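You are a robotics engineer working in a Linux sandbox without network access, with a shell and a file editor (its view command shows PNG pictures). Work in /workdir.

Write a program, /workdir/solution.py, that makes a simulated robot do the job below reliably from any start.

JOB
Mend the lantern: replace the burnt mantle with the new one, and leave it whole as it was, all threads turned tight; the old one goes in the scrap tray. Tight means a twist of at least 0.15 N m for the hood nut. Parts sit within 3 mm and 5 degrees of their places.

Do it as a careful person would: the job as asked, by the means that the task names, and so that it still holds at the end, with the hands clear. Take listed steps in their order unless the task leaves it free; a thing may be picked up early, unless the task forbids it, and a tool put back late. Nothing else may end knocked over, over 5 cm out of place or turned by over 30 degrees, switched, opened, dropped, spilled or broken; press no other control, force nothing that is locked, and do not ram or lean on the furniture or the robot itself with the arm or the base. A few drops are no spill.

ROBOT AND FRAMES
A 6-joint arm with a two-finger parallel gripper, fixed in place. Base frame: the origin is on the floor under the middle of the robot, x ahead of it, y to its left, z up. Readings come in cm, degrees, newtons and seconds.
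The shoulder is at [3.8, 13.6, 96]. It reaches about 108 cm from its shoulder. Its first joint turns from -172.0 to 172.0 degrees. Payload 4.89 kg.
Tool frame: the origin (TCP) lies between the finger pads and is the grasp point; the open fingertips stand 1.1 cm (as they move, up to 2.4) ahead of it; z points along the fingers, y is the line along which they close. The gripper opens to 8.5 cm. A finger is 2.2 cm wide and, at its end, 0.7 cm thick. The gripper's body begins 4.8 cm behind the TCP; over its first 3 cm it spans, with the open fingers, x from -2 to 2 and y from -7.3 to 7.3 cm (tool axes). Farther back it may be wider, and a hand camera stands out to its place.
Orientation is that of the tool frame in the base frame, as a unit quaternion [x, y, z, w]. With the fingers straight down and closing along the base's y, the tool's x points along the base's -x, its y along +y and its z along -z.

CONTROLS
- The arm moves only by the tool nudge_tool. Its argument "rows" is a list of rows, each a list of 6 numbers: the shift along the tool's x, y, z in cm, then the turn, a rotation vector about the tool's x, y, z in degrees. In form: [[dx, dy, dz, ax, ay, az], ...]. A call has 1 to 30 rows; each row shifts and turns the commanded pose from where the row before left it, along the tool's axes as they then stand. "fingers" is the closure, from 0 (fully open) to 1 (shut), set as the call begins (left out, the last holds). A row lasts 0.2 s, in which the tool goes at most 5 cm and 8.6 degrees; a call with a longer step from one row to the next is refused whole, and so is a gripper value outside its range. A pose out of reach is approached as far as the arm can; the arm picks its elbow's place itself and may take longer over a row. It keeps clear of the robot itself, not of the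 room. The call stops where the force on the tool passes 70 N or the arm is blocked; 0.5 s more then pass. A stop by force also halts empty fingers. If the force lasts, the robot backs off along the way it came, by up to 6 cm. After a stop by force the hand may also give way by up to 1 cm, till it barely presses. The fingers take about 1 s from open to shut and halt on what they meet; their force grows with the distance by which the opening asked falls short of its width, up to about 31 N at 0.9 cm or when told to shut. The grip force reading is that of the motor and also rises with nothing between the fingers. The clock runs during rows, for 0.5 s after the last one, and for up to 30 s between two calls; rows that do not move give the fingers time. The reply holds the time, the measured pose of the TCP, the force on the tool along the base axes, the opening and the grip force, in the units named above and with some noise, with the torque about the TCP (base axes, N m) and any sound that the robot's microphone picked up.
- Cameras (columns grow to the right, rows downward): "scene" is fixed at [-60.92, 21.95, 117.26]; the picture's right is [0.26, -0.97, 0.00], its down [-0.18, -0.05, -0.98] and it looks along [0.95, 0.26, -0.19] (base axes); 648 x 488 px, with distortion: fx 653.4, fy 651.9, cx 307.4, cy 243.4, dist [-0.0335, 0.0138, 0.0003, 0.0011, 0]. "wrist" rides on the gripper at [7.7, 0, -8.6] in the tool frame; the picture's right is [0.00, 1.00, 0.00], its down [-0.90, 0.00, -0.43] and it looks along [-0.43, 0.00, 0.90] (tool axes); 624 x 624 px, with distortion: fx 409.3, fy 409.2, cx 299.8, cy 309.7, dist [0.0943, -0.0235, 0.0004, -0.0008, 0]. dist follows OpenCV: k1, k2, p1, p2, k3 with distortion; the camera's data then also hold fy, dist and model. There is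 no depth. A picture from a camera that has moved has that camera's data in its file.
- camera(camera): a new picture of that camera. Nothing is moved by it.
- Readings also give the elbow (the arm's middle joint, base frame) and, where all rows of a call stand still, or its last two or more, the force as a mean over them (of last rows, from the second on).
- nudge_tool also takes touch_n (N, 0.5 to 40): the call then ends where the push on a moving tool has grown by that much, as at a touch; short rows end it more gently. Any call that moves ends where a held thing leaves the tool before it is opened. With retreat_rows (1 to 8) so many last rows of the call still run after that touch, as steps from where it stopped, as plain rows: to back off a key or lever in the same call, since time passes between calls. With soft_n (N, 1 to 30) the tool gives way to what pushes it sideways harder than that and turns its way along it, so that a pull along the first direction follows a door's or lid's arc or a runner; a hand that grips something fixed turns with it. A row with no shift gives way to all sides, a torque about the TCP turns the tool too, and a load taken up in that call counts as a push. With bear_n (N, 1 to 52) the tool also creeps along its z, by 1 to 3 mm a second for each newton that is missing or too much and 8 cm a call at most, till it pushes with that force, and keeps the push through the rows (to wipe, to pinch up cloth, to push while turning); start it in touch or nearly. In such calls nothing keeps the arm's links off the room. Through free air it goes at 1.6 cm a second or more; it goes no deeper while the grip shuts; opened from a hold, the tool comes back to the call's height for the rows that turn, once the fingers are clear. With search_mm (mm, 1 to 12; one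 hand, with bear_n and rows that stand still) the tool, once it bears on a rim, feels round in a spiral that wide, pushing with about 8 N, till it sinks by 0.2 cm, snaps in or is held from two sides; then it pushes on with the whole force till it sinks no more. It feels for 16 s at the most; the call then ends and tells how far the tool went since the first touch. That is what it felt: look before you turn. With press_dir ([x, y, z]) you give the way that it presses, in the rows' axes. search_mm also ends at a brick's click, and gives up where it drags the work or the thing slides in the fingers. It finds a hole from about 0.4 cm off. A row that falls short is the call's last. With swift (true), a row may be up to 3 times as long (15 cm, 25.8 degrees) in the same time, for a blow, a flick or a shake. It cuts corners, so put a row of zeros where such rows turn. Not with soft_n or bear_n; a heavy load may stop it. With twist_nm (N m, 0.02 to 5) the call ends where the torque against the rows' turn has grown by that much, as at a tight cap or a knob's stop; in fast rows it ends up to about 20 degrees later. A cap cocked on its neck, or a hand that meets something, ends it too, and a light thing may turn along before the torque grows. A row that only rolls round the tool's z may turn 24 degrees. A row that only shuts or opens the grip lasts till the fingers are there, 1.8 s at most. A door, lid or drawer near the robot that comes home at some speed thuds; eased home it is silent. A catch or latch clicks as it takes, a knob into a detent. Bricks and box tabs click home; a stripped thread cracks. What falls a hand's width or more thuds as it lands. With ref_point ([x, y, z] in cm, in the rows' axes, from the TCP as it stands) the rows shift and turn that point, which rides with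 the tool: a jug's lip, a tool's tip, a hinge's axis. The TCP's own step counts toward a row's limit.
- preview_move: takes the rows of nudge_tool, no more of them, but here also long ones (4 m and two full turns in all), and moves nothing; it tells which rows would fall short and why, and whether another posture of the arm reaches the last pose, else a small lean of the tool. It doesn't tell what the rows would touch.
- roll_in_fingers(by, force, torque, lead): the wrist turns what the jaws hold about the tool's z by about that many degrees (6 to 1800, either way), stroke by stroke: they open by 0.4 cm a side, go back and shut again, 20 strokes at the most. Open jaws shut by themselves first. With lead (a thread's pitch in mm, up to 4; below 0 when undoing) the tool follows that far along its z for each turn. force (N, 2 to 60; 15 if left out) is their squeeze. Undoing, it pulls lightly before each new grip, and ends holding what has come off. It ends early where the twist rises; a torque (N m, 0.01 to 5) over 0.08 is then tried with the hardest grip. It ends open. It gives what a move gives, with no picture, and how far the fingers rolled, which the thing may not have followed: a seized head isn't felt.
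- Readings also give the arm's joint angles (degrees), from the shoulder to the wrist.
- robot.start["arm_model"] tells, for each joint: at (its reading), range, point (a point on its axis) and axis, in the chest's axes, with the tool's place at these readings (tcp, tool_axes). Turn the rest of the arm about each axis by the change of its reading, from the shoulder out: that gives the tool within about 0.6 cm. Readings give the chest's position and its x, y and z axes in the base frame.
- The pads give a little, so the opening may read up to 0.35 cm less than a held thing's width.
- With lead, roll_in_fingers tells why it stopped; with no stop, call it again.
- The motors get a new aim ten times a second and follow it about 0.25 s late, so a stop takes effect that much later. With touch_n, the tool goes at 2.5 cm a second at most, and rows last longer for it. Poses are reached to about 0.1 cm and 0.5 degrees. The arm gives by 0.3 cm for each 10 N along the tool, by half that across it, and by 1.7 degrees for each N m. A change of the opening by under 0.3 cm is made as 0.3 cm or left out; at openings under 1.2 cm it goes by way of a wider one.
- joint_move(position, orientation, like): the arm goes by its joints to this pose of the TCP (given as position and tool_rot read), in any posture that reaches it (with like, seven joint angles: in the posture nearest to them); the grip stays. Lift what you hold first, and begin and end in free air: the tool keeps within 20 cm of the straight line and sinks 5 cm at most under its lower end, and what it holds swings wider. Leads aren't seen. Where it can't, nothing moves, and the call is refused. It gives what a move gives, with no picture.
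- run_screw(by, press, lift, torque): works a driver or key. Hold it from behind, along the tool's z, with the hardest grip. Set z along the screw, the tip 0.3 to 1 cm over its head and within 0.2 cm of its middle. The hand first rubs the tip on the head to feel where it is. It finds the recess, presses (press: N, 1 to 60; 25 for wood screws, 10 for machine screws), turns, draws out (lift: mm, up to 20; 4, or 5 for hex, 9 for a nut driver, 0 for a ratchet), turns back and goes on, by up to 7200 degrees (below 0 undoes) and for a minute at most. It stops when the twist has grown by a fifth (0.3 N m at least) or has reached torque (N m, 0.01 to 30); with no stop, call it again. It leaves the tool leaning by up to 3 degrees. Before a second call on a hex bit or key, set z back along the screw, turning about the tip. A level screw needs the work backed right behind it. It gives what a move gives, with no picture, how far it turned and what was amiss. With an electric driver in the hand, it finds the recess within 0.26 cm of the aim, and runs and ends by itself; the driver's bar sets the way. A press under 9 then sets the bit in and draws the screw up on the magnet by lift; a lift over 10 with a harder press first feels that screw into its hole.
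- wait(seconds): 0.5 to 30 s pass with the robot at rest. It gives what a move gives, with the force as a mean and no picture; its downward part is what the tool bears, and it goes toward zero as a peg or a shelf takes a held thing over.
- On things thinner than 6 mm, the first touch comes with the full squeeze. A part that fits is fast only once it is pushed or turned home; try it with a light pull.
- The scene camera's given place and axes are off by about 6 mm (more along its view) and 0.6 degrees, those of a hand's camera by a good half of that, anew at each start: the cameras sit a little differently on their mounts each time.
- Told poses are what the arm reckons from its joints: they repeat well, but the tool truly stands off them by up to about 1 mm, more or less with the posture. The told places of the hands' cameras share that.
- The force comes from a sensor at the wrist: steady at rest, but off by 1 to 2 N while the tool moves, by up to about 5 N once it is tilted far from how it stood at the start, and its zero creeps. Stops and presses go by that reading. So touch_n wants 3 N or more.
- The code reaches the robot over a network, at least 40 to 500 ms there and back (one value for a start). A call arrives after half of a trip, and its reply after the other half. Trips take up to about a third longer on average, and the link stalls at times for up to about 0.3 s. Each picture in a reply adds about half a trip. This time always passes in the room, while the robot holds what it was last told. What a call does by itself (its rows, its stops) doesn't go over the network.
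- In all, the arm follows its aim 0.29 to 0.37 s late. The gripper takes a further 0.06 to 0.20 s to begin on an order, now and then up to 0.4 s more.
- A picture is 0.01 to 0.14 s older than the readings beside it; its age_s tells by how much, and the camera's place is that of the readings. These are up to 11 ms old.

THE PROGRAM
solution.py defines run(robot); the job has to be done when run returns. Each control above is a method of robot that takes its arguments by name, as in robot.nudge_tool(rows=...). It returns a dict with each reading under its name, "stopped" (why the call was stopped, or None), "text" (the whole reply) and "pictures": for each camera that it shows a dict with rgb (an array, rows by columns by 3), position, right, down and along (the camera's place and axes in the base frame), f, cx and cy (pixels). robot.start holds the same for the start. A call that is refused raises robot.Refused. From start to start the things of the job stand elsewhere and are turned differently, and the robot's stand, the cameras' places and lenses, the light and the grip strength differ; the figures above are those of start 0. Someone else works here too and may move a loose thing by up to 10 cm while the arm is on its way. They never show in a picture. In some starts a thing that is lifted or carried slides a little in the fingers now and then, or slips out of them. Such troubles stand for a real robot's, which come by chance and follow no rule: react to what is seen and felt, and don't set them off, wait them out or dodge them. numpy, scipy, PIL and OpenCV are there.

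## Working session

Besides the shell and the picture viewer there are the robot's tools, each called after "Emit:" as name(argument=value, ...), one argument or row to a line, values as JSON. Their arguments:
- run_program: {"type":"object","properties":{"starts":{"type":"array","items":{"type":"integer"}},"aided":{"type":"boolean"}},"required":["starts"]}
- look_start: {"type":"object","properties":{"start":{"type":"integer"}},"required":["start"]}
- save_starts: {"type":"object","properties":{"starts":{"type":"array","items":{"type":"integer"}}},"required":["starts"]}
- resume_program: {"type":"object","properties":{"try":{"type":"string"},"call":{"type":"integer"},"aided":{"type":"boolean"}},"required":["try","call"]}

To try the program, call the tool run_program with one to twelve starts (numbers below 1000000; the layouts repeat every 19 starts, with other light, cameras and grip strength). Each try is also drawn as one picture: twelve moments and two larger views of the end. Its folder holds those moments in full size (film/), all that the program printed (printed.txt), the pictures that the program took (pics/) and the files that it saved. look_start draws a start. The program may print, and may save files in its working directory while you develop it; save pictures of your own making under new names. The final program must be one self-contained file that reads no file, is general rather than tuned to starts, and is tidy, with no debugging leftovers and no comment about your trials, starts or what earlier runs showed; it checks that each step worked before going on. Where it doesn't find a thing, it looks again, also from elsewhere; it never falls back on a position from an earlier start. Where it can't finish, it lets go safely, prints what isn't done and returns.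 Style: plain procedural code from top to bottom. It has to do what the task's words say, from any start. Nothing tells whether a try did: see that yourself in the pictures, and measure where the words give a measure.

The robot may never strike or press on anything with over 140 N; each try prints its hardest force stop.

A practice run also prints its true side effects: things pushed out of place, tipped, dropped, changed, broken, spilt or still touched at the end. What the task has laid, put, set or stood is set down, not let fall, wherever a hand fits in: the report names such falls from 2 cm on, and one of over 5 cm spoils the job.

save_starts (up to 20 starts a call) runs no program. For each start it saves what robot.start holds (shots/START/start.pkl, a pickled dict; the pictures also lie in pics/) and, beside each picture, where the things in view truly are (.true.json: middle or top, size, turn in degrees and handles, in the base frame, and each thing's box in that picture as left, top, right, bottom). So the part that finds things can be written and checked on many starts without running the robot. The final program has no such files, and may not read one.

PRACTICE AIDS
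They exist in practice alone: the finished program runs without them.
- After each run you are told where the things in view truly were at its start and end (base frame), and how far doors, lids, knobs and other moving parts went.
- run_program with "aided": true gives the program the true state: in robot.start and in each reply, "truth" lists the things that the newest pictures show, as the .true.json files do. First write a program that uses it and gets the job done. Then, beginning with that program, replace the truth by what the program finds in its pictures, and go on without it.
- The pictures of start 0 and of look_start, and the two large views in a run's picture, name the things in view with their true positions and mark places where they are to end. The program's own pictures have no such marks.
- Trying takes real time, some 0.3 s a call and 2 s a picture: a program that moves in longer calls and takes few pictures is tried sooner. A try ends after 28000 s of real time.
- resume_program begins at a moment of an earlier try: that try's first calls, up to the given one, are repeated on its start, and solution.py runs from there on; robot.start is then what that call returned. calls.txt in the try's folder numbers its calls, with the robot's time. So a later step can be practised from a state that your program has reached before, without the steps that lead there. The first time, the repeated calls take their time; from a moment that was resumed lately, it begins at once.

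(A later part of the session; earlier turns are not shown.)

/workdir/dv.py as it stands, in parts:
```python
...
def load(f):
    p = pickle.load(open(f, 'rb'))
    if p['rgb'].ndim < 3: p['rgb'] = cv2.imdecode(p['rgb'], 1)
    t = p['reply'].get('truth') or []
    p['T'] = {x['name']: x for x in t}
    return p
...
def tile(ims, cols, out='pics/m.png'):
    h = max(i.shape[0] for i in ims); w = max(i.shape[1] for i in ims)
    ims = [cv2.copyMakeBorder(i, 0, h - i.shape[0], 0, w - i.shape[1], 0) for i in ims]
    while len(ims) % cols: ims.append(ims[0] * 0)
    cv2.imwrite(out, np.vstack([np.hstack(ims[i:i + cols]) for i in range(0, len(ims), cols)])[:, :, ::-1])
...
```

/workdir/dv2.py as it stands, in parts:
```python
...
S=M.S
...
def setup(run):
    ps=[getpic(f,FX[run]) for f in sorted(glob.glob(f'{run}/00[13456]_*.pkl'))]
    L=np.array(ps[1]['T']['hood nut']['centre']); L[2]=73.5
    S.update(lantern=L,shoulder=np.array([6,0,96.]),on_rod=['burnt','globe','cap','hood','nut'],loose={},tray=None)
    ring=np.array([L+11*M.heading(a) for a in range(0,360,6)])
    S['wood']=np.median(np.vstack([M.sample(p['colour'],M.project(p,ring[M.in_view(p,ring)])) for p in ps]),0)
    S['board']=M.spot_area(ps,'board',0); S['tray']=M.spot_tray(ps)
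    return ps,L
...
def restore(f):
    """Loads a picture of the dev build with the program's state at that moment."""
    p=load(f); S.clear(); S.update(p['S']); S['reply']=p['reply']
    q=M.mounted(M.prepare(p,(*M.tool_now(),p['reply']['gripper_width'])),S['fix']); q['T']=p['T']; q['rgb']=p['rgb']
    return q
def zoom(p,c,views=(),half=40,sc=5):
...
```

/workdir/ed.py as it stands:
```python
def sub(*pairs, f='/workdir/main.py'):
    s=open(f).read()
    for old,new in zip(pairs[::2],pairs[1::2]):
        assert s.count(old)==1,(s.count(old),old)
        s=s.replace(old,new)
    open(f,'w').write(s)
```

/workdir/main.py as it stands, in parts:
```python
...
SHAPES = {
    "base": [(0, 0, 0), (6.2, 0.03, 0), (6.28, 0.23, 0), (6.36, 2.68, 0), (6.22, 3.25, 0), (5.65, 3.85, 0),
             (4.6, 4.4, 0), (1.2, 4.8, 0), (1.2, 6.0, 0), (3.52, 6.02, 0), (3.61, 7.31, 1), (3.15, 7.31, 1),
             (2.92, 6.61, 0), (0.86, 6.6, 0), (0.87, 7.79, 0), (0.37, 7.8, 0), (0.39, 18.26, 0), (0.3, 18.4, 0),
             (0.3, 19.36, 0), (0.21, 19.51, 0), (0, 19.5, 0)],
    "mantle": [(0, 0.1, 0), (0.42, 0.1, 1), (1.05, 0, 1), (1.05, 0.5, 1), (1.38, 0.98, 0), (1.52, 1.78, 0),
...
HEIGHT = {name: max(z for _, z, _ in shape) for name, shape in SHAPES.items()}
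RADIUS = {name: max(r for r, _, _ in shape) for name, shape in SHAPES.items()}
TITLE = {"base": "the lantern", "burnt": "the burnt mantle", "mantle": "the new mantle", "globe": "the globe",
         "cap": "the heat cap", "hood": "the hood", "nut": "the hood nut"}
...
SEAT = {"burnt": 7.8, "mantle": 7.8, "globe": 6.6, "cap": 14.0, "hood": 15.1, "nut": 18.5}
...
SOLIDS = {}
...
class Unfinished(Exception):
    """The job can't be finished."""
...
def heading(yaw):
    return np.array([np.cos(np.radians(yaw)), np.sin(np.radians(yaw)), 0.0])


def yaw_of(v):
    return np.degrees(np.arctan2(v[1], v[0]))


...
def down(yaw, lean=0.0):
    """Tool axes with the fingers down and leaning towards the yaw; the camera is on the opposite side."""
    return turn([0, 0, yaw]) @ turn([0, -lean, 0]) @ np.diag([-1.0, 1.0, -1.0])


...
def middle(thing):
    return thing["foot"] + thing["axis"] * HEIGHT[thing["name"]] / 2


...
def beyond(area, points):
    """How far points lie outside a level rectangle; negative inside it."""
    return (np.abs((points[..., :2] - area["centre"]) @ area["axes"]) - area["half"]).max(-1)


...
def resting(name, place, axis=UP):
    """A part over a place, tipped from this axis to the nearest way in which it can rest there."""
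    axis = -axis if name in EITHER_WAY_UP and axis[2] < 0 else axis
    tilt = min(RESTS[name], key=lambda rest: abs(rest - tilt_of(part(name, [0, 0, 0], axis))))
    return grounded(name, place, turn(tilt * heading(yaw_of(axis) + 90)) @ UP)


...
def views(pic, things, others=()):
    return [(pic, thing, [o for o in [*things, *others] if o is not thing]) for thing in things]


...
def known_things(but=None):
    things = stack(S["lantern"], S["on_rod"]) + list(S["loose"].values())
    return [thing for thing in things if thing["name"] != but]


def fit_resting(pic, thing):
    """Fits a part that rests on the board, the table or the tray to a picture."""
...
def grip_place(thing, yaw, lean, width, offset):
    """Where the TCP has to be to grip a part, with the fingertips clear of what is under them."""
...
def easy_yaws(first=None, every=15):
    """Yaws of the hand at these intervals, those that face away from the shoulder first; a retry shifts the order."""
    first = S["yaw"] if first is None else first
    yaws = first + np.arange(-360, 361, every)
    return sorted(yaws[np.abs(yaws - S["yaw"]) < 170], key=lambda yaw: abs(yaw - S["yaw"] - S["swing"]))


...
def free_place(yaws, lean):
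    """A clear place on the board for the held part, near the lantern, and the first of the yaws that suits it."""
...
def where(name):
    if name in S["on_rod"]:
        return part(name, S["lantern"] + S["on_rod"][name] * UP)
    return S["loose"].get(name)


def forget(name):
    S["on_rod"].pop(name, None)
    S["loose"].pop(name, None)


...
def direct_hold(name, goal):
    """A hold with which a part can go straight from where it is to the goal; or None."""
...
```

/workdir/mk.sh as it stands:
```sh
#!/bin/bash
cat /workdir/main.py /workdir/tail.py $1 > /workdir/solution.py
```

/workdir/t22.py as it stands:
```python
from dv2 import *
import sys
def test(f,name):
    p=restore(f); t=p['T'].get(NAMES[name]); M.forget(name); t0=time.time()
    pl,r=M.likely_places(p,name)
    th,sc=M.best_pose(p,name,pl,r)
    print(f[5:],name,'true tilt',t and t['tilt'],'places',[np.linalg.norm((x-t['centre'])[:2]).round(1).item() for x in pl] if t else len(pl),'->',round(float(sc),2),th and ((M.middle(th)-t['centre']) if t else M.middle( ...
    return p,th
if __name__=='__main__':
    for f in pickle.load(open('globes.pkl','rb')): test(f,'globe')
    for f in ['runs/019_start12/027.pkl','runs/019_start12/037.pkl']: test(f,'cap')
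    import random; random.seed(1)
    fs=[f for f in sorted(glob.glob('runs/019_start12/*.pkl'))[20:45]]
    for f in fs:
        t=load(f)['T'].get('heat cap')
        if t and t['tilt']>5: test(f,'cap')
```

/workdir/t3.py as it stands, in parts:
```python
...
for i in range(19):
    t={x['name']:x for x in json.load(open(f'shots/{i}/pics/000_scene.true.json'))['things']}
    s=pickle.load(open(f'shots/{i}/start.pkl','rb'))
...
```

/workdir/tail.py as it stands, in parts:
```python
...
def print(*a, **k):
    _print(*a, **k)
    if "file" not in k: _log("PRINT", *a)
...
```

View /workdir/pics/m.png

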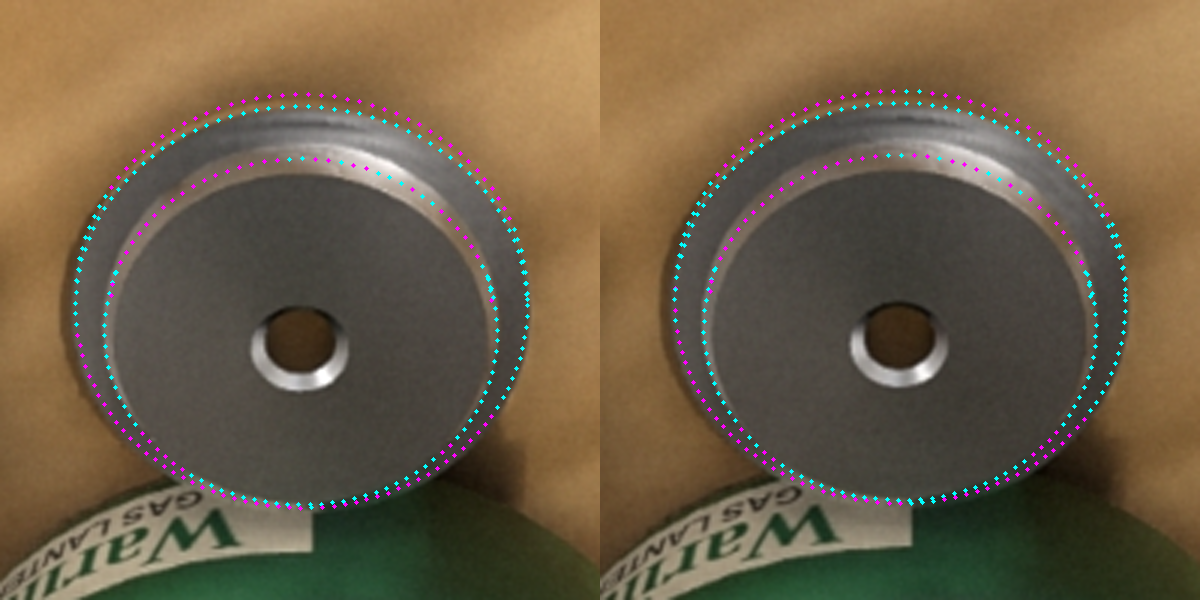

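```bash
cd /workdir && OMP_NUM_THREADS=1 python3 - <<'E'
from dv2 import *
ps=[]
for i in (21,22,24,25,28,31):
    p=restore(f'runs/022_start15/0{i}.pkl'); ps.append((p,dict(S)))
for r0,h,rh in [(2.49,0,0),(2.4,.15,.55),(2.35,.15,.55),(2.35,.25,.58),(2.3,.2,.55),(2.4,.1,.6)]:
    M.SOLIDS.clear()
    M.SHAPES['cap']=([(0,0,0),(2.49,0.02,1)] if not h else [(0,0.1,0),(rh,0,1),(r0,0,1),(2.5,h,0)])+[(2.5, 0.6, 0), (2.95, 0.58, 1), (3.0, 0.91, 1), (1.38, 0.9, 0),(1.38, 2.3, 1), (0.44, 2.3, 1), (0, 2.29, 0)]
    out=[]
    for p,s in ps:
        S.clear(); S.update(s); t=p['T']['heat cap']; th,sc=M.fit_resting(p,M.resting('cap',np.array(t['centre']),-M.UP)); out.append(round(float(sc),2))
    print(r0,h,rh,out)
E
```

```text
2.49 0 0 [0.86, 0.74, 0.88, 0.56, 0.57, 0.63]
2.4 0.15 0.55 [0.92, 0.8, 0.93, 0.65, 0.68, 0.67]
2.35 0.15 0.55 [0.95, 0.78, 0.93, 0.75, 0.75, 0.79]
2.35 0.25 0.58 [0.92, 0.78, 0.93, 0.76, 0.74, 0.79]
2.3 0.2 0.55 [0.89, 0.7, 0.93, 0.53, 0.53, 0.58]
2.4 0.1 0.6 [0.92, 0.79, 0.93, 0.72, 0.7, 0.75]
```

```bash
cd /workdir && python3 - <<'E'
from ed import sub
sub('''    "cap": [(0, 0, 0), (2.49, 0.02, 1), (2.5, 0.6, 0), (2.95, 0.58, 1), (3.0, 0.91, 1), (1.38, 0.9, 0),
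            (1.38, 2.3, 1), (0.44, 2.3, 1), (0, 2.29, 0)],''','''    "cap": [(0, 0.1, 0), (0.55, 0, 1), (2.35, 0, 1), (2.5, 0.15, 0), (2.5, 0.6, 0), (2.95, 0.58, 1), (3.0, 0.91, 1),
            (1.38, 0.9, 0), (1.38, 2.3, 1), (0.44, 2.3, 1), (0, 2.29, 0)],''',
'''    if "mantle" in S["loose"]:
        lane = middle(S["loose"]["mantle"]) - np.outer([0, 6, 12], heading(S["yaw"]))
        others = np.vstack([others, [(x, y, 3.0, 0) for x, y, _ in lane]])
''','''    if "mantle" in S["loose"]:
        # The new mantle needs room for the leaning hand, and a free way to the lantern.
        mantle = middle(S["loose"]["mantle"])
        others = np.vstack([others, [(x, y, 3, 0) for x, y, _ in mantle - np.outer([0, 6, 12], heading(S["yaw"]))],
                            [(x, y, -1, 0) for x, y, _ in np.linspace(mantle, S["lantern"], 8)]])
''','''             - 0.3 * np.maximum(far - 80, 0))
''','''             - 0.3 * np.maximum(far - 80, 0))
    ways = np.linspace(S["lantern"], cells, 16)
    for other in S["loose"].values():
        aside = np.linalg.norm((ways - middle(other))[..., :2], axis=2).min(0)
        score -= 0.5 * np.maximum(RADIUS[name] + RADIUS[other["name"]] + 2 - aside, 0)
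''','''    """A clear place on the board for the held part, near the lantern, and the first of the yaws that suits it."""''',
'''    """A clear place for the held part, on a short way that passes over nothing, and the first yaw that suits it."""''')
E
cat > t26.py <<'E'
from dv2 import *
import json
base=restore('runs/022_start16/007.pkl'); S0=dict(S)
ims=[]
rng=np.random.default_rng(0)
for i in range(19):
    t={x['name']:x for x in json.load(open(f'shots/{i}/pics/000_scene.true.json'))['things']}
    L=np.r_[t['hood nut']['centre'][:2],73.5]
    S.clear(); S.update(S0); S.update(lantern=L,loose={},blocked=[],swing=0,yaw=M.yaw_of(L-S['shoulder']))
    S['board']=dict(S0['board'],centre=L[:2]); S['tray']=dict(S0['tray'],centre=L[:2]+[22,-5])
    m=t.get('new mantle'); m=np.array(m['centre']) if m else L+[-20,0,0]
    S['loose']['mantle']=M.resting('mantle',m); S['on_rod']={n:M.SEAT[n] for n in ('burnt','globe','cap','hood','nut')}
    out=[]
    for n in ('nut','hood','cap','globe'):
        h=M.direct_hold(n,'board'); th=M.where(n); p=M.grip_place(th,*h); R=M.down(*h[:2])
        S['held']={'name':n,'foot':(th['foot']-p)@R,'axis':th['axis']@R,'width':h[2]}; M.forget(n)
        c,y=M.free_place([h[0]]+M.easy_yaws(),h[1]); S['loose'][n]=M.resting(n,c); S['held']=None; out.append((c-L)[:2].round().astype(int).tolist())
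    hb=M.direct_hold('burnt','tray'); M.forget('burnt'); hs=[]
    im=np.full((140,360,3),230,np.uint8); P=lambda q:(int(180+4*(q[0]-L[0])),int(70-4*(q[1]-L[1])))
    cv2.circle(im,P(L),25,(0,120,0),-1); cv2.rectangle(im,P(L+[14,1,0]),P(L+[30,-11,0]),(200,0,0),2)
    for (n,th),col in zip(S['loose'].items(),[(0,0,0),(200,150,0),(0,160,0),(120,120,120),(80,160,255)]):
        cv2.circle(im,P(th['foot']),int(4*M.RADIUS[n]),col,-1); cv2.line(im,P(L),P(th['foot']),col,1)
    for n in ('mantle','globe','cap','hood','nut'):
        h=M.direct_hold(n,'rod'); hs.append(h and (round(h[0]-S['yaw']),h[1])); M.forget(n); S['on_rod'][n]=M.SEAT[n]
    cv2.putText(im,str(i),(4,16),0,.6,(0,0,0),1); cv2.rectangle(im,(0,0),(359,139),(0,0,0),1); ims.append(im)
    print(i,out,hb and (round(hb[0]-S['yaw']),hb[1]),hs)
tile(ims,4)
E
OMP_NUM_THREADS=1 python3 t26.py
```

```text
0 [[-8, -10], [-26, 6], [-32, -8], [2, -12]] (0, 33) [(0, 33), (0, 0), (0, 0), (0, 0), (0, 0)]
1 [[-24, -2], [-28, -10], [-2, -12], [8, -12]] (0, 33) [(0, 33), (0, 0), (0, 0), (0, 0), (0, 0)]
2 [[-12, -6], [-10, 10], [-34, 2], [2, -12]] (0, 33) [(0, 33), (0, 0), (0, 0), (0, 0), (0, 0)]
3 [[-8, -10], [-30, 0], [-16, 2], [2, -12]] (0, 33) [(0, 33), (0, 15), (0, 0), (0, 0), (0, 0)]
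4 [[-10, -10], [-32, 6], [-14, 8], [-2, -12]] (0, 33) [(0, 33), (0, 0), (0, 0), (0, 0), (0, 0)]
5 [[-8, -10], [-28, 2], [-14, 4], [2, -12]] (0, 33) [(0, 33), (0, 15), (0, 0), (0, 0), (0, 0)]
6 [[-12, 6], [-20, -4], [2, -12], [-26, 8]] (0, 33) [(0, 33), (0, 0), (0, 0), (0, 0), (0, 0)]
7 [[-12, -6], [-16, 8], [2, -12], [-8, -12]] (0, 33) [(0, 33), (0, 0), (0, 0), (0, 0), (0, 0)]
8 [[-8, -10], [-32, -6], [10, 10], [-2, 12]] (0, 33) [(0, 33), (0, 0), (15, 0), (0, 0), (0, 0)]
9 [[-10, -10], [-20, 6], [-2, -12], [8, -12]] (0, 33) [(0, 33), (0, 0), (0, 0), (0, 0), (0, 0)]
10 [[-8, -10], [-32, -6], [2, -12], [-24, -12]] (0, 33) [(0, 33), (0, 0), (0, 0), (0, 0), (0, 0)]
11 [[-12, 6], [-10, -10], [10, 10], [-34, 4]] (0, 33) [(0, 33), (0, 0), (15, 0), (0, 0), (0, 0)]
12 [[-12, 6], [-32, 2], [-18, 0], [-10, -10]] (0, 33) [(0, 33), (0, 0), (0, 0), (0, 0), (0, 0)]
13 [[-10, -10], [-32, 0], [12, 8], [-8, 10]] (0, 33) [(0, 33), (0, 0), (0, 0), (0, 0), (0, 0)]
14 [[-12, -6], [-12, 8], [10, 10], [-2, 12]] (0, 33) [(0, 33), (0, 0), (15, 0), (0, 0), (0, 0)]
15 [[-12, 8], [-26, 4], [-8, -10], [2, -12]] (0, 33) [(0, 33), (0, 0), (0, 0), (0, 0), (0, 0)]
16 [[-12, -6], [-10, 10], [-2, -12], [8, -12]] (0, 33) [(0, 33), (0, 0), (0, 0), (0, 0), (0, 0)]
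17 [[-14, 2], [-10, -10], [2, -12], [-22, 8]] (0, 33) [(0, 33), (0, 0), (0, 0), (0, 0), (0, 0)]
18 [[-12, -6], [-10, 10], [12, 8], [-34, -2]] (0, 33) [(0, 33), (0, 0), (0, 0), (0, 0), (0, 0)]
```

View /workdir/pics/m.png

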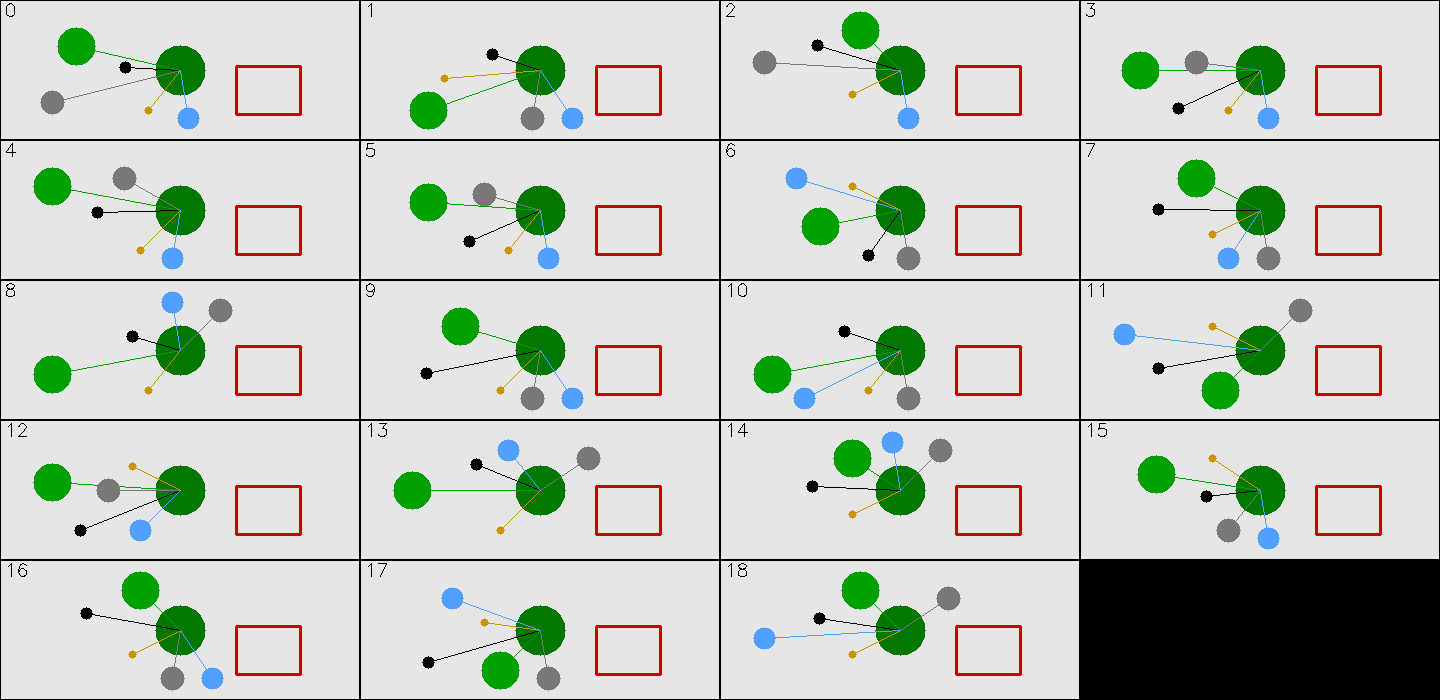

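```bash
cd /workdir && cat > mkres.py <<'E'
import sys,pickle,base64,glob,re,subprocess
run,t0,step=sys.argv[1],float(sys.argv[2]),int(sys.argv[3])
for f in sorted(glob.glob(run+'/*.pkl')):
    q=pickle.load(open(f,'rb'))
    if q['reply']['clock']>=t0: break
calls=[l.split() for l in open(run+'/calls.txt')]
n=min((c for c in calls if c[-1]!='camera'),key=lambda c:abs(float(c[1])-q['reply']['clock']))
print(f,q['by'],q['reply']['clock'],n)
def plain(x):
    import numpy as np
    if isinstance(x,np.ndarray): return {'__a':x.tolist()}
    if isinstance(x,dict): return {k:plain(v) for k,v in x.items()}
    if isinstance(x,(list,tuple)): return [plain(v) for v in x]
    if isinstance(x,np.generic): return x.item()
    return x
open('/tmp/r.py','w').write(f'''

def _un(x):
    if isinstance(x, dict): return np.array(x["__a"]) if "__a" in x else {{k: _un(v) for k, v in x.items()}}
    return x
def survey():
    keep = {{k: S[k] for k in ("robot", "reply", "p", "R")}}
    S.update(_un({plain(q['S'])!r})); S.update(keep)
_b3 = bring
_skip = [{step}]
def bring(name, goal):
    _skip[0] -= 1
    if _skip[0] < 0: _b3(name, goal)
    if _skip[0] < -{int(sys.argv[4]) if len(sys.argv)>4 else 99}: raise Unfinished("test over")
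_r3 = run
def run(robot):
    robot.start.setdefault("arm_model", {{k: v for k, v in _un({plain(q['S']['arm'])!r}).items() if not k.startswith("chest")}})
    _r3(robot)
''')
subprocess.run(['./mk.sh','/tmp/r.py'])
E
python3 mkres.py runs/022_start15 342 2 0
```

```text
runs/022_start15/021.pkl look_from_above<lookouts 350.7 ['163', '350.7', 's', 'nudge_tool']
```

Emit:
resume_program(
  try="022_start15",
  call=163,
  aided=true,
)

```text
start 15: the program ran to its end; ended at 602 s after 86 calls; force stops 0; side effects: none; picture: runs/023_start15/film.png
truly, at the start (base frame, cm): new mantle middle [34.5, 61.9, 75.8], turned -171.0 degrees; glass globe middle [48.0, 63.5, 84.1], turned 0.0 degrees; lantern hood middle [48.0, 63.5, 90.3], turned 0.0 degrees; hood nut middle [48.0, 63.5, 92.8], turned 0.0 degrees; burnt mantle middle [48.0, 63.5, 83.6], turned 0.0 degrees; scrap top [70.0, 58.5, 73.9], turned 0.0 degrees
truly, at the end (base frame, cm): new mantle middle [30.7, 64.8, 74.9], turned -130.0 degrees; glass globe middle [48.0, 63.5, 84.1], turned 0.0 degrees; heat cap middle [40.0, 53.4, 76.4], turned 42.0 degrees; lantern hood middle [22.0, 67.4, 75.2], turned 2.0 degrees; hood nut middle [36.1, 71.4, 74.3], turned -101.0 degrees; burnt mantle middle [48.0, 63.5, 83.6], turned 0.0 degrees; scrap top [70.0, 58.5, 73.9], turned 0.0 degrees; lantern base middle [48.0, 63.5, 83.3], turned 0.0 degrees; scrap tray middle [70.0, 58.5, 75.0], turned 0.0 degrees; mending board middle [48.0, 63.5, 72.7], turned 0.0 degrees
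424 s: starting over with the heat cap: it isn't where it was.
Stopped: the heat cap isn't to be found. Not done: the heat cap to the board, the globe to the board, the burnt mantle to the tray, the new mantle to the rod, the globe to the rod, the heat cap to the rod, the hood to the rod, the hood nut to the rod.
```

```bash
cd /workdir && awk '$1<=470' runs/023_start15/log.txt | grep -v "refit" | cut -c1-150; OMP_NUM_THREADS=1 python3 - <<'E'
from t22 import *
ims=[]
for f in sorted(glob.glob('runs/023_start15/*.pkl'))[5:14]:
    t=load(f)['T'].get('heat cap')
    if not t: continue
    p,th=test(f,'cap'); ims.append(zoom(p,t['centre'],M.views(p,[th],M.known_things(but='cap')) if th else (),half=80,sc=2))
tile(ims,4)
E
```

```text
 353.4 look 1 look_from_above<lookouts [44.67, 58.43, 103.54] [57.0, 0.0]
 355.9 look 2 find<bring [47.97, 63.41, 96.96] [57.0, 0.0]
 359.2 look 3 look_from_above<lookouts [41.34, 53.37, 103.47] [57.0, 0.0]
 363.7 look 4 look_from_above<find [42.52, 49.6, 103.5] [87.0, 0.0]
 375.9 look 5 look_closely<find [42.9, 55.55, 80.86] [57.0, 0.0]
 375.9 hold [56.64, 33.0, 6.0, 0.0]
 387.4 look 6 measure<pick [42.77, 55.17, 82.23] [57.0, 33.0]
 393.2 look 7 measure<pick [42.74, 55.16, 75.86] [57.0, 33.0]
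 399.3   held cap [-0.26, -0.0, 0.28] [0.54, 0.0, 0.84] 5.83 ('err', [0.03, 0.02, 0.05], 'tilt', 180, 180)
 402.6 place [-8.0, -10.0, 0.0] -48.36
 419.9   stop stopped in row 15: the force on the tool changed by as much    [40.87, 52.56, 76.81] [1.0, 0.0, 1.0] 0.01 5.8
 424.2 look 8 measure<set_down [40.73, 52.49, 86.53] [-48.0, -57.0]
 424.2 PRINT 424 s: starting over with the heat cap: it isn't where it was.
 438.0 look 9 look_from_above<lookouts [44.63, 58.26, 103.59] [57.0, 0.0]
 440.6 look 10 find<bring [47.89, 63.38, 97.08] [57.0, 0.0]
 444.3 look 11 look_from_above<lookouts [37.45, 47.38, 103.52] [57.0, 0.0]
 449.9 look 12 look_from_above<lookouts [35.54, 58.36, 103.53] [57.0, 0.0]
 456.6 look 13 look_from_above<lookouts [49.69, 58.25, 103.53] [57.0, 0.0]
 463.9 look 14 look_from_above<lookouts [21.44, 58.35, 103.52] [57.0, 0.0]
023_start15/006.pkl cap true tilt 180 places [0.7, 30.2, 24.4, 40.2, 32.4, 39.0] -> 0.75 [ 0.  -0.   0.1] 180 9.8s
023_start15/007.pkl cap true tilt 180 places [0.9, 5.4] -> 0.75 [0.  0.  0.1] 180 2.5s
023_start15/008.pkl cap true tilt 90 places [17.7, 15.3, 52.0, 17.3, 49.0, 0.5] -> 0.48 [-8.2 10.3 -0.8] 131 4.7s
023_start15/009.pkl cap true tilt 90 places [32.3, 15.6, 23.4, 14.8, 21.5, 45.8] -> 0.48 [-8.7 10.8 -0.8] 131 3.6s
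023_start15/010.pkl cap true tilt 90 places [45.8, 18.3, 14.9, 40.2, 32.0, 37.6] -> 0.39 [ 7.6 32.2 -3.2] 180 3.6s
023_start15/011.pkl cap true tilt 90 places [32.3, 20.6, 28.5, 37.0, 15.0, 18.4] -> 0.45 [12.6 33.7 -3.2] 180 2.9s
023_start15/012.pkl cap true tilt 90 places [12.5, 16.4, 18.8, 32.3, 15.9, 14.8] -> 0.48 [-9.2 10.9 -0.8] 131 3.9s
023_start15/013.pkl cap true tilt 90 places [19.1, 27.5, 23.5, 37.5, 14.9, 45.7] -> 0.45 [-8.6 10.8 -0.8] 131 3.9s
023_start15/014.pkl cap true tilt 90 places [18.0, 13.0, 32.3, 14.6, 16.8, 38.7] -> 0.36 [-10.   10.6  -1.7] 180 3.8s
```

View /workdir/pics/m.png

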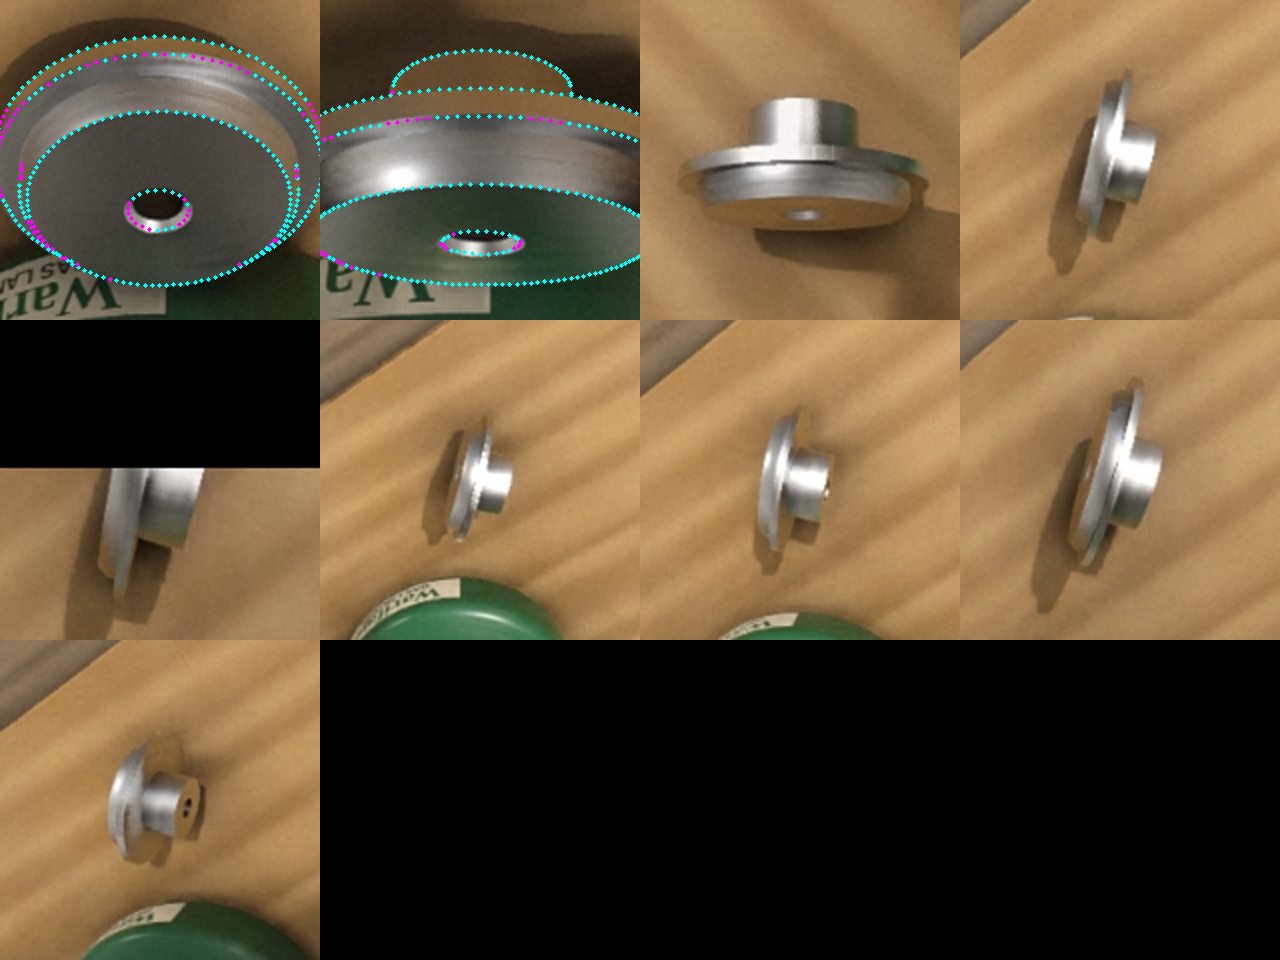

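```bash
cd /workdir && python3 - <<'E'
from ed import sub
sub('''"cap": (0, 131, 180), "hood": (0,),
         "nut": (0, 90, 180)}''','''"cap": (0, 90, 131, 180),
         "hood": (0,), "nut": (0, 90, 180)}''',
'''    inner, outer = (int(4 * k * RADIUS[name]) | 1 for k in (1.6, 4))
    peaks = (cv2.blur(like, (inner, inner)) - 0.8 * cv2.blur(like, (outer, outer))) * allowed
''','''    inner, outer = int(6.4 * min(RADIUS[name], HEIGHT[name])) | 1, int(16 * RADIUS[name]) | 1
    peaks = (cv2.blur(like, (inner, inner)) - 0.8 * cv2.blur(like, (outer, outer))) * allowed
    peaks[beyond(S["board"], cells) > 0] *= 0.6
''','peaks.max() > 0.2:','peaks.max() > 0.12:')
E
OMP_NUM_THREADS=1 python3 - <<'E'
from t22 import *
for f in sorted(glob.glob('runs/023_start15/*.pkl'))[7:16]:
    t=load(f)['T'].get('heat cap')
    if t: test(f,'cap')
for f in ['runs/022_start18/011.pkl','runs/022_start18/013.pkl']: test(f,'hood')
for f in pickle.load(open('globes.pkl','rb'))[-8:]: test(f,'globe')
E
python3 mkres.py runs/022_start15 342 2 0
```

```text
023_start15/008.pkl cap true tilt 90 places [17.7, 15.3, 0.1, 16.2, 52.2, 49.2] -> 0.84 [ 0.1 -0.   0.1] 90 3.9s
023_start15/009.pkl cap true tilt 90 places [14.8, 19.3, 0.5, 18.3, 31.9, 14.4] -> 0.88 [0.1 0.  0.1] 90 2.9s
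023_start15/010.pkl cap true tilt 90 places [14.8, 18.8, 17.8, 32.0, 46.0, 40.0] -> 0.6 [13.4 14.7  0.1] 90 5.6s
023_start15/011.pkl cap true tilt 90 places [14.8, 21.5, 0.6, 18.0, 18.3, 36.8] -> 0.77 [-0.1 -0.1  0.1] 90 2.2s
023_start15/012.pkl cap true tilt 90 places [14.6, 18.7, 1.1, 16.9, 11.9, 31.6] -> 0.81 [0.1 0.  0.1] 90 2.6s
023_start15/013.pkl cap true tilt 90 places [14.8, 19.0, 0.5, 17.1, 17.5, 28.6] -> 0.79 [ 0.1 -0.1  0.1] 90 2.7s
023_start15/014.pkl cap true tilt 90 places [14.8, 2.0, 12.1, 19.0, 31.7, 15.6] -> 0.79 [-0.   0.   0.1] 90 2.6s
023_start15/016.pkl cap true tilt 90 places [14.9, 0.7, 18.3, 14.9, 32.8, 31.7] -> 0.65 [-0.   0.   0.1] 90 4.9s
022_start18/011.pkl hood true tilt 30 places [1.5, 6.6, 11.8, 18.9, 54.7, 23.3] -> 0.87 [-0. -0. -0.] 30 2.1s
022_start18/013.pkl hood true tilt 30 places [1.2, 12.8, 21.6, 15.5, 38.4, 6.9] -> 0.84 [-0.   0.1 -0.1] 30 2.2s
019_start11/038.pkl globe true tilt 0 places [6.1, 26.0, 1.5, 19.3, 42.7, 45.0] -> 0.76 [-0.2  0.  -0. ] 0 0.9s
019_start11/035.pkl globe true tilt 0 places [1.4, 5.9, 19.6, 16.5, 3.1, 27.2] -> 0.74 [-0.1  0.1 -0. ] 0 2.3s
019_start13/044.pkl globe true tilt 90 places [0.7, 46.3, 32.9, 38.8, 3.9, 19.8] -> 0.78 [ 0.  -0.1  0.1] 90 0.9s
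019_start13/033.pkl globe true tilt 90 places [1.2, 3.3, 39.0, 43.7, 3.9, 27.4] -> 0.79 [ 0.3 -0.3  0.1] 90 0.8s
019_start13/044.pkl globe true tilt 90 places [0.7, 46.3, 32.9, 38.8, 3.9, 19.8] -> 0.78 [ 0.  -0.1  0.1] 90 0.9s
019_start13/046.pkl globe true tilt 90 places [0.3, 23.4, 38.3, 26.1, 34.6, 7.5] -> 0.66 [-0.1  0.1  0.1] 90 1.8s
019_start11/099.pkl globe true tilt 90 places [37.4, 50.7, 24.4, 48.4, 1.8, 2.8] -> 0.72 [-0.1 -0.2  0.1] 90 1.4s
019_start11/103.pkl globe true tilt 90 places [3.5, 32.6, 42.7, 22.5, 21.5, 2.0] -> 0.82 [-0.2  0.1  0.1] 90 0.9s
runs/022_start15/021.pkl look_from_above<lookouts 350.7 ['163', '350.7', 's', 'nudge_tool']
```

Emit:
resume_program(
  try="022_start15",
  call=163,
  aided=true,
)

```text
start 15: the program ran to its end; ended at 581 s after 96 calls; force stops 0; side effects: none; picture: runs/024_start15/film.png
truly, at the start (base frame, cm): new mantle middle [34.5, 61.9, 75.8], turned -171.0 degrees; glass globe middle [48.0, 63.5, 84.1], turned 0.0 degrees; lantern hood middle [48.0, 63.5, 90.3], turned 0.0 degrees; hood nut middle [48.0, 63.5, 92.8], turned 0.0 degrees; burnt mantle middle [48.0, 63.5, 83.6], turned 0.0 degrees; scrap top [70.0, 58.5, 73.9], turned 0.0 degrees
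truly, at the end (base frame, cm): new mantle middle [30.7, 64.8, 74.9], turned -130.0 degrees; glass globe middle [48.0, 63.5, 84.1], turned 0.0 degrees; heat cap middle [40.0, 53.5, 74.6], turned 72.0 degrees; lantern hood middle [22.0, 67.4, 75.2], turned 2.0 degrees; hood nut middle [36.1, 71.4, 74.3], turned -101.0 degrees; burnt mantle middle [48.0, 63.5, 83.6], turned 0.0 degrees; scrap top [70.0, 58.5, 73.9], turned 0.0 degrees; lantern base middle [48.0, 63.5, 83.3], turned 0.0 degrees; mending board middle [48.0, 63.5, 72.7], turned 0.0 degrees
576 s: the heat cap is on the board.
Stopped: test over. Not done: the heat cap to the board, the globe to the board, the burnt mantle to the tray, the new mantle to the rod, the globe to the rod, the heat cap to the rod, the hood to the rod, the hood nut to the rod.
```

```bash
cd /workdir && python3 mkres.py runs/022_start18 219 1 0; python3 mkres.py runs/022_start16 322 2 0
```

```text
runs/022_start18/011.pkl look_from_above<lookouts 227.5 ['109', '227.5', 's', 'nudge_tool']
runs/022_start16/021.pkl look_from_above<lookouts 329.9 ['167', '329.9', 's', 'nudge_tool']
```

Emit:
resume_program(
  try="022_start16",
  call=167,
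  aided=true,
)

```text
start 16: the program ran to its end; ended at 446 s after 56 calls; force stops 0; side effects: none; picture: runs/025_start16/film.png
truly, at the start (base frame, cm): new mantle middle [19.6, 67.7, 75.8], turned -175.0 degrees; glass globe middle [43.0, 63.5, 84.1], turned 0.0 degrees; lantern hood middle [43.0, 63.5, 90.3], turned 0.0 degrees; hood nut middle [43.0, 63.5, 92.8], turned 0.0 degrees; burnt mantle middle [43.0, 63.5, 83.6], turned 0.0 degrees; scrap top [65.0, 58.5, 73.9], turned 0.0 degrees; lantern base middle [43.0, 63.5, 83.3], turned 0.0 degrees
truly, at the end (base frame, cm): new mantle middle [19.6, 67.7, 75.8], turned -175.0 degrees; glass globe middle [43.0, 63.5, 84.1], turned 0.0 degrees; heat cap middle [45.1, 51.5, 74.6], turned 36.0 degrees; lantern hood middle [31.1, 71.5, 75.2], turned 1.0 degrees; hood nut middle [31.0, 57.5, 74.3], turned 127.0 degrees; burnt mantle middle [43.0, 63.5, 83.6], turned 0.0 degrees; scrap top [65.0, 58.5, 73.9], turned 0.0 degrees; lantern base middle [43.0, 63.5, 83.3], turned 0.0 degrees; mending board middle [43.0, 63.5, 72.7], turned 0.0 degrees; scrap tray middle [65.0, 58.5, 75.0], turned 0.0 degrees
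442 s: the heat cap is on the board.
Stopped: test over. Not done: the heat cap to the board, the globe to the board, the burnt mantle to the tray, the new mantle to the rod, the globe to the rod, the heat cap to the rod, the hood to the rod, the hood nut to the rod.
```

```bash
cd /workdir && python3 mkres.py runs/022_start18 219 1 0
```

```text
runs/022_start18/011.pkl look_from_above<lookouts 227.5 ['109', '227.5', 's', 'nudge_tool']
```

Emit:
resume_program(
  try="022_start18",
  call=109,
  aided=true,
)

```text
start 18: the program ran to its end; ended at 335 s after 55 calls; force stops 0; side effects: none; picture: runs/026_start18/film.png
truly, at the start (base frame, cm): new mantle middle [7.8, 71.4, 75.8], turned -87.0 degrees; glass globe middle [28.0, 68.5, 84.1], turned 0.0 degrees; heat cap middle [28.0, 68.5, 88.6], turned 0.0 degrees; lantern hood middle [28.0, 68.5, 90.3], turned 0.0 degrees; hood nut middle [28.0, 68.5, 92.8], turned 0.0 degrees; burnt mantle middle [28.0, 68.5, 83.6], turned 0.0 degrees; scrap top [50.0, 63.5, 73.9], turned 0.0 degrees
truly, at the end (base frame, cm): new mantle middle [7.7, 71.5, 75.8], turned -87.0 degrees; glass globe middle [28.0, 68.5, 84.1], turned 0.0 degrees; heat cap middle [28.0, 68.5, 88.6], turned 0.0 degrees; lantern hood middle [17.9, 78.5, 75.2], turned -93.0 degrees; hood nut middle [15.9, 62.6, 74.3], turned 138.0 degrees; burnt mantle middle [28.0, 68.5, 83.6], turned 0.0 degrees; lantern base middle [28.0, 68.5, 83.3], turned 0.0 degrees; mending board middle [28.0, 68.5, 72.7], turned 0.0 degrees
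331 s: the hood is on the board.
Stopped: test over. Not done: the hood to the board, the heat cap to the board, the globe to the board, the burnt mantle to the tray, the new mantle to the rod, the globe to the rod, the heat cap to the rod, the hood to the rod, the hood nut to the rod.
```

```bash
cd /workdir && ./mk.sh && rm -rf runs/00[1-9]_* runs/01[0-1]_* 2>/dev/null; df -h /workdir | tail -1
```

```text
/dev/vda        252G  3.7G   78G   5% /
```

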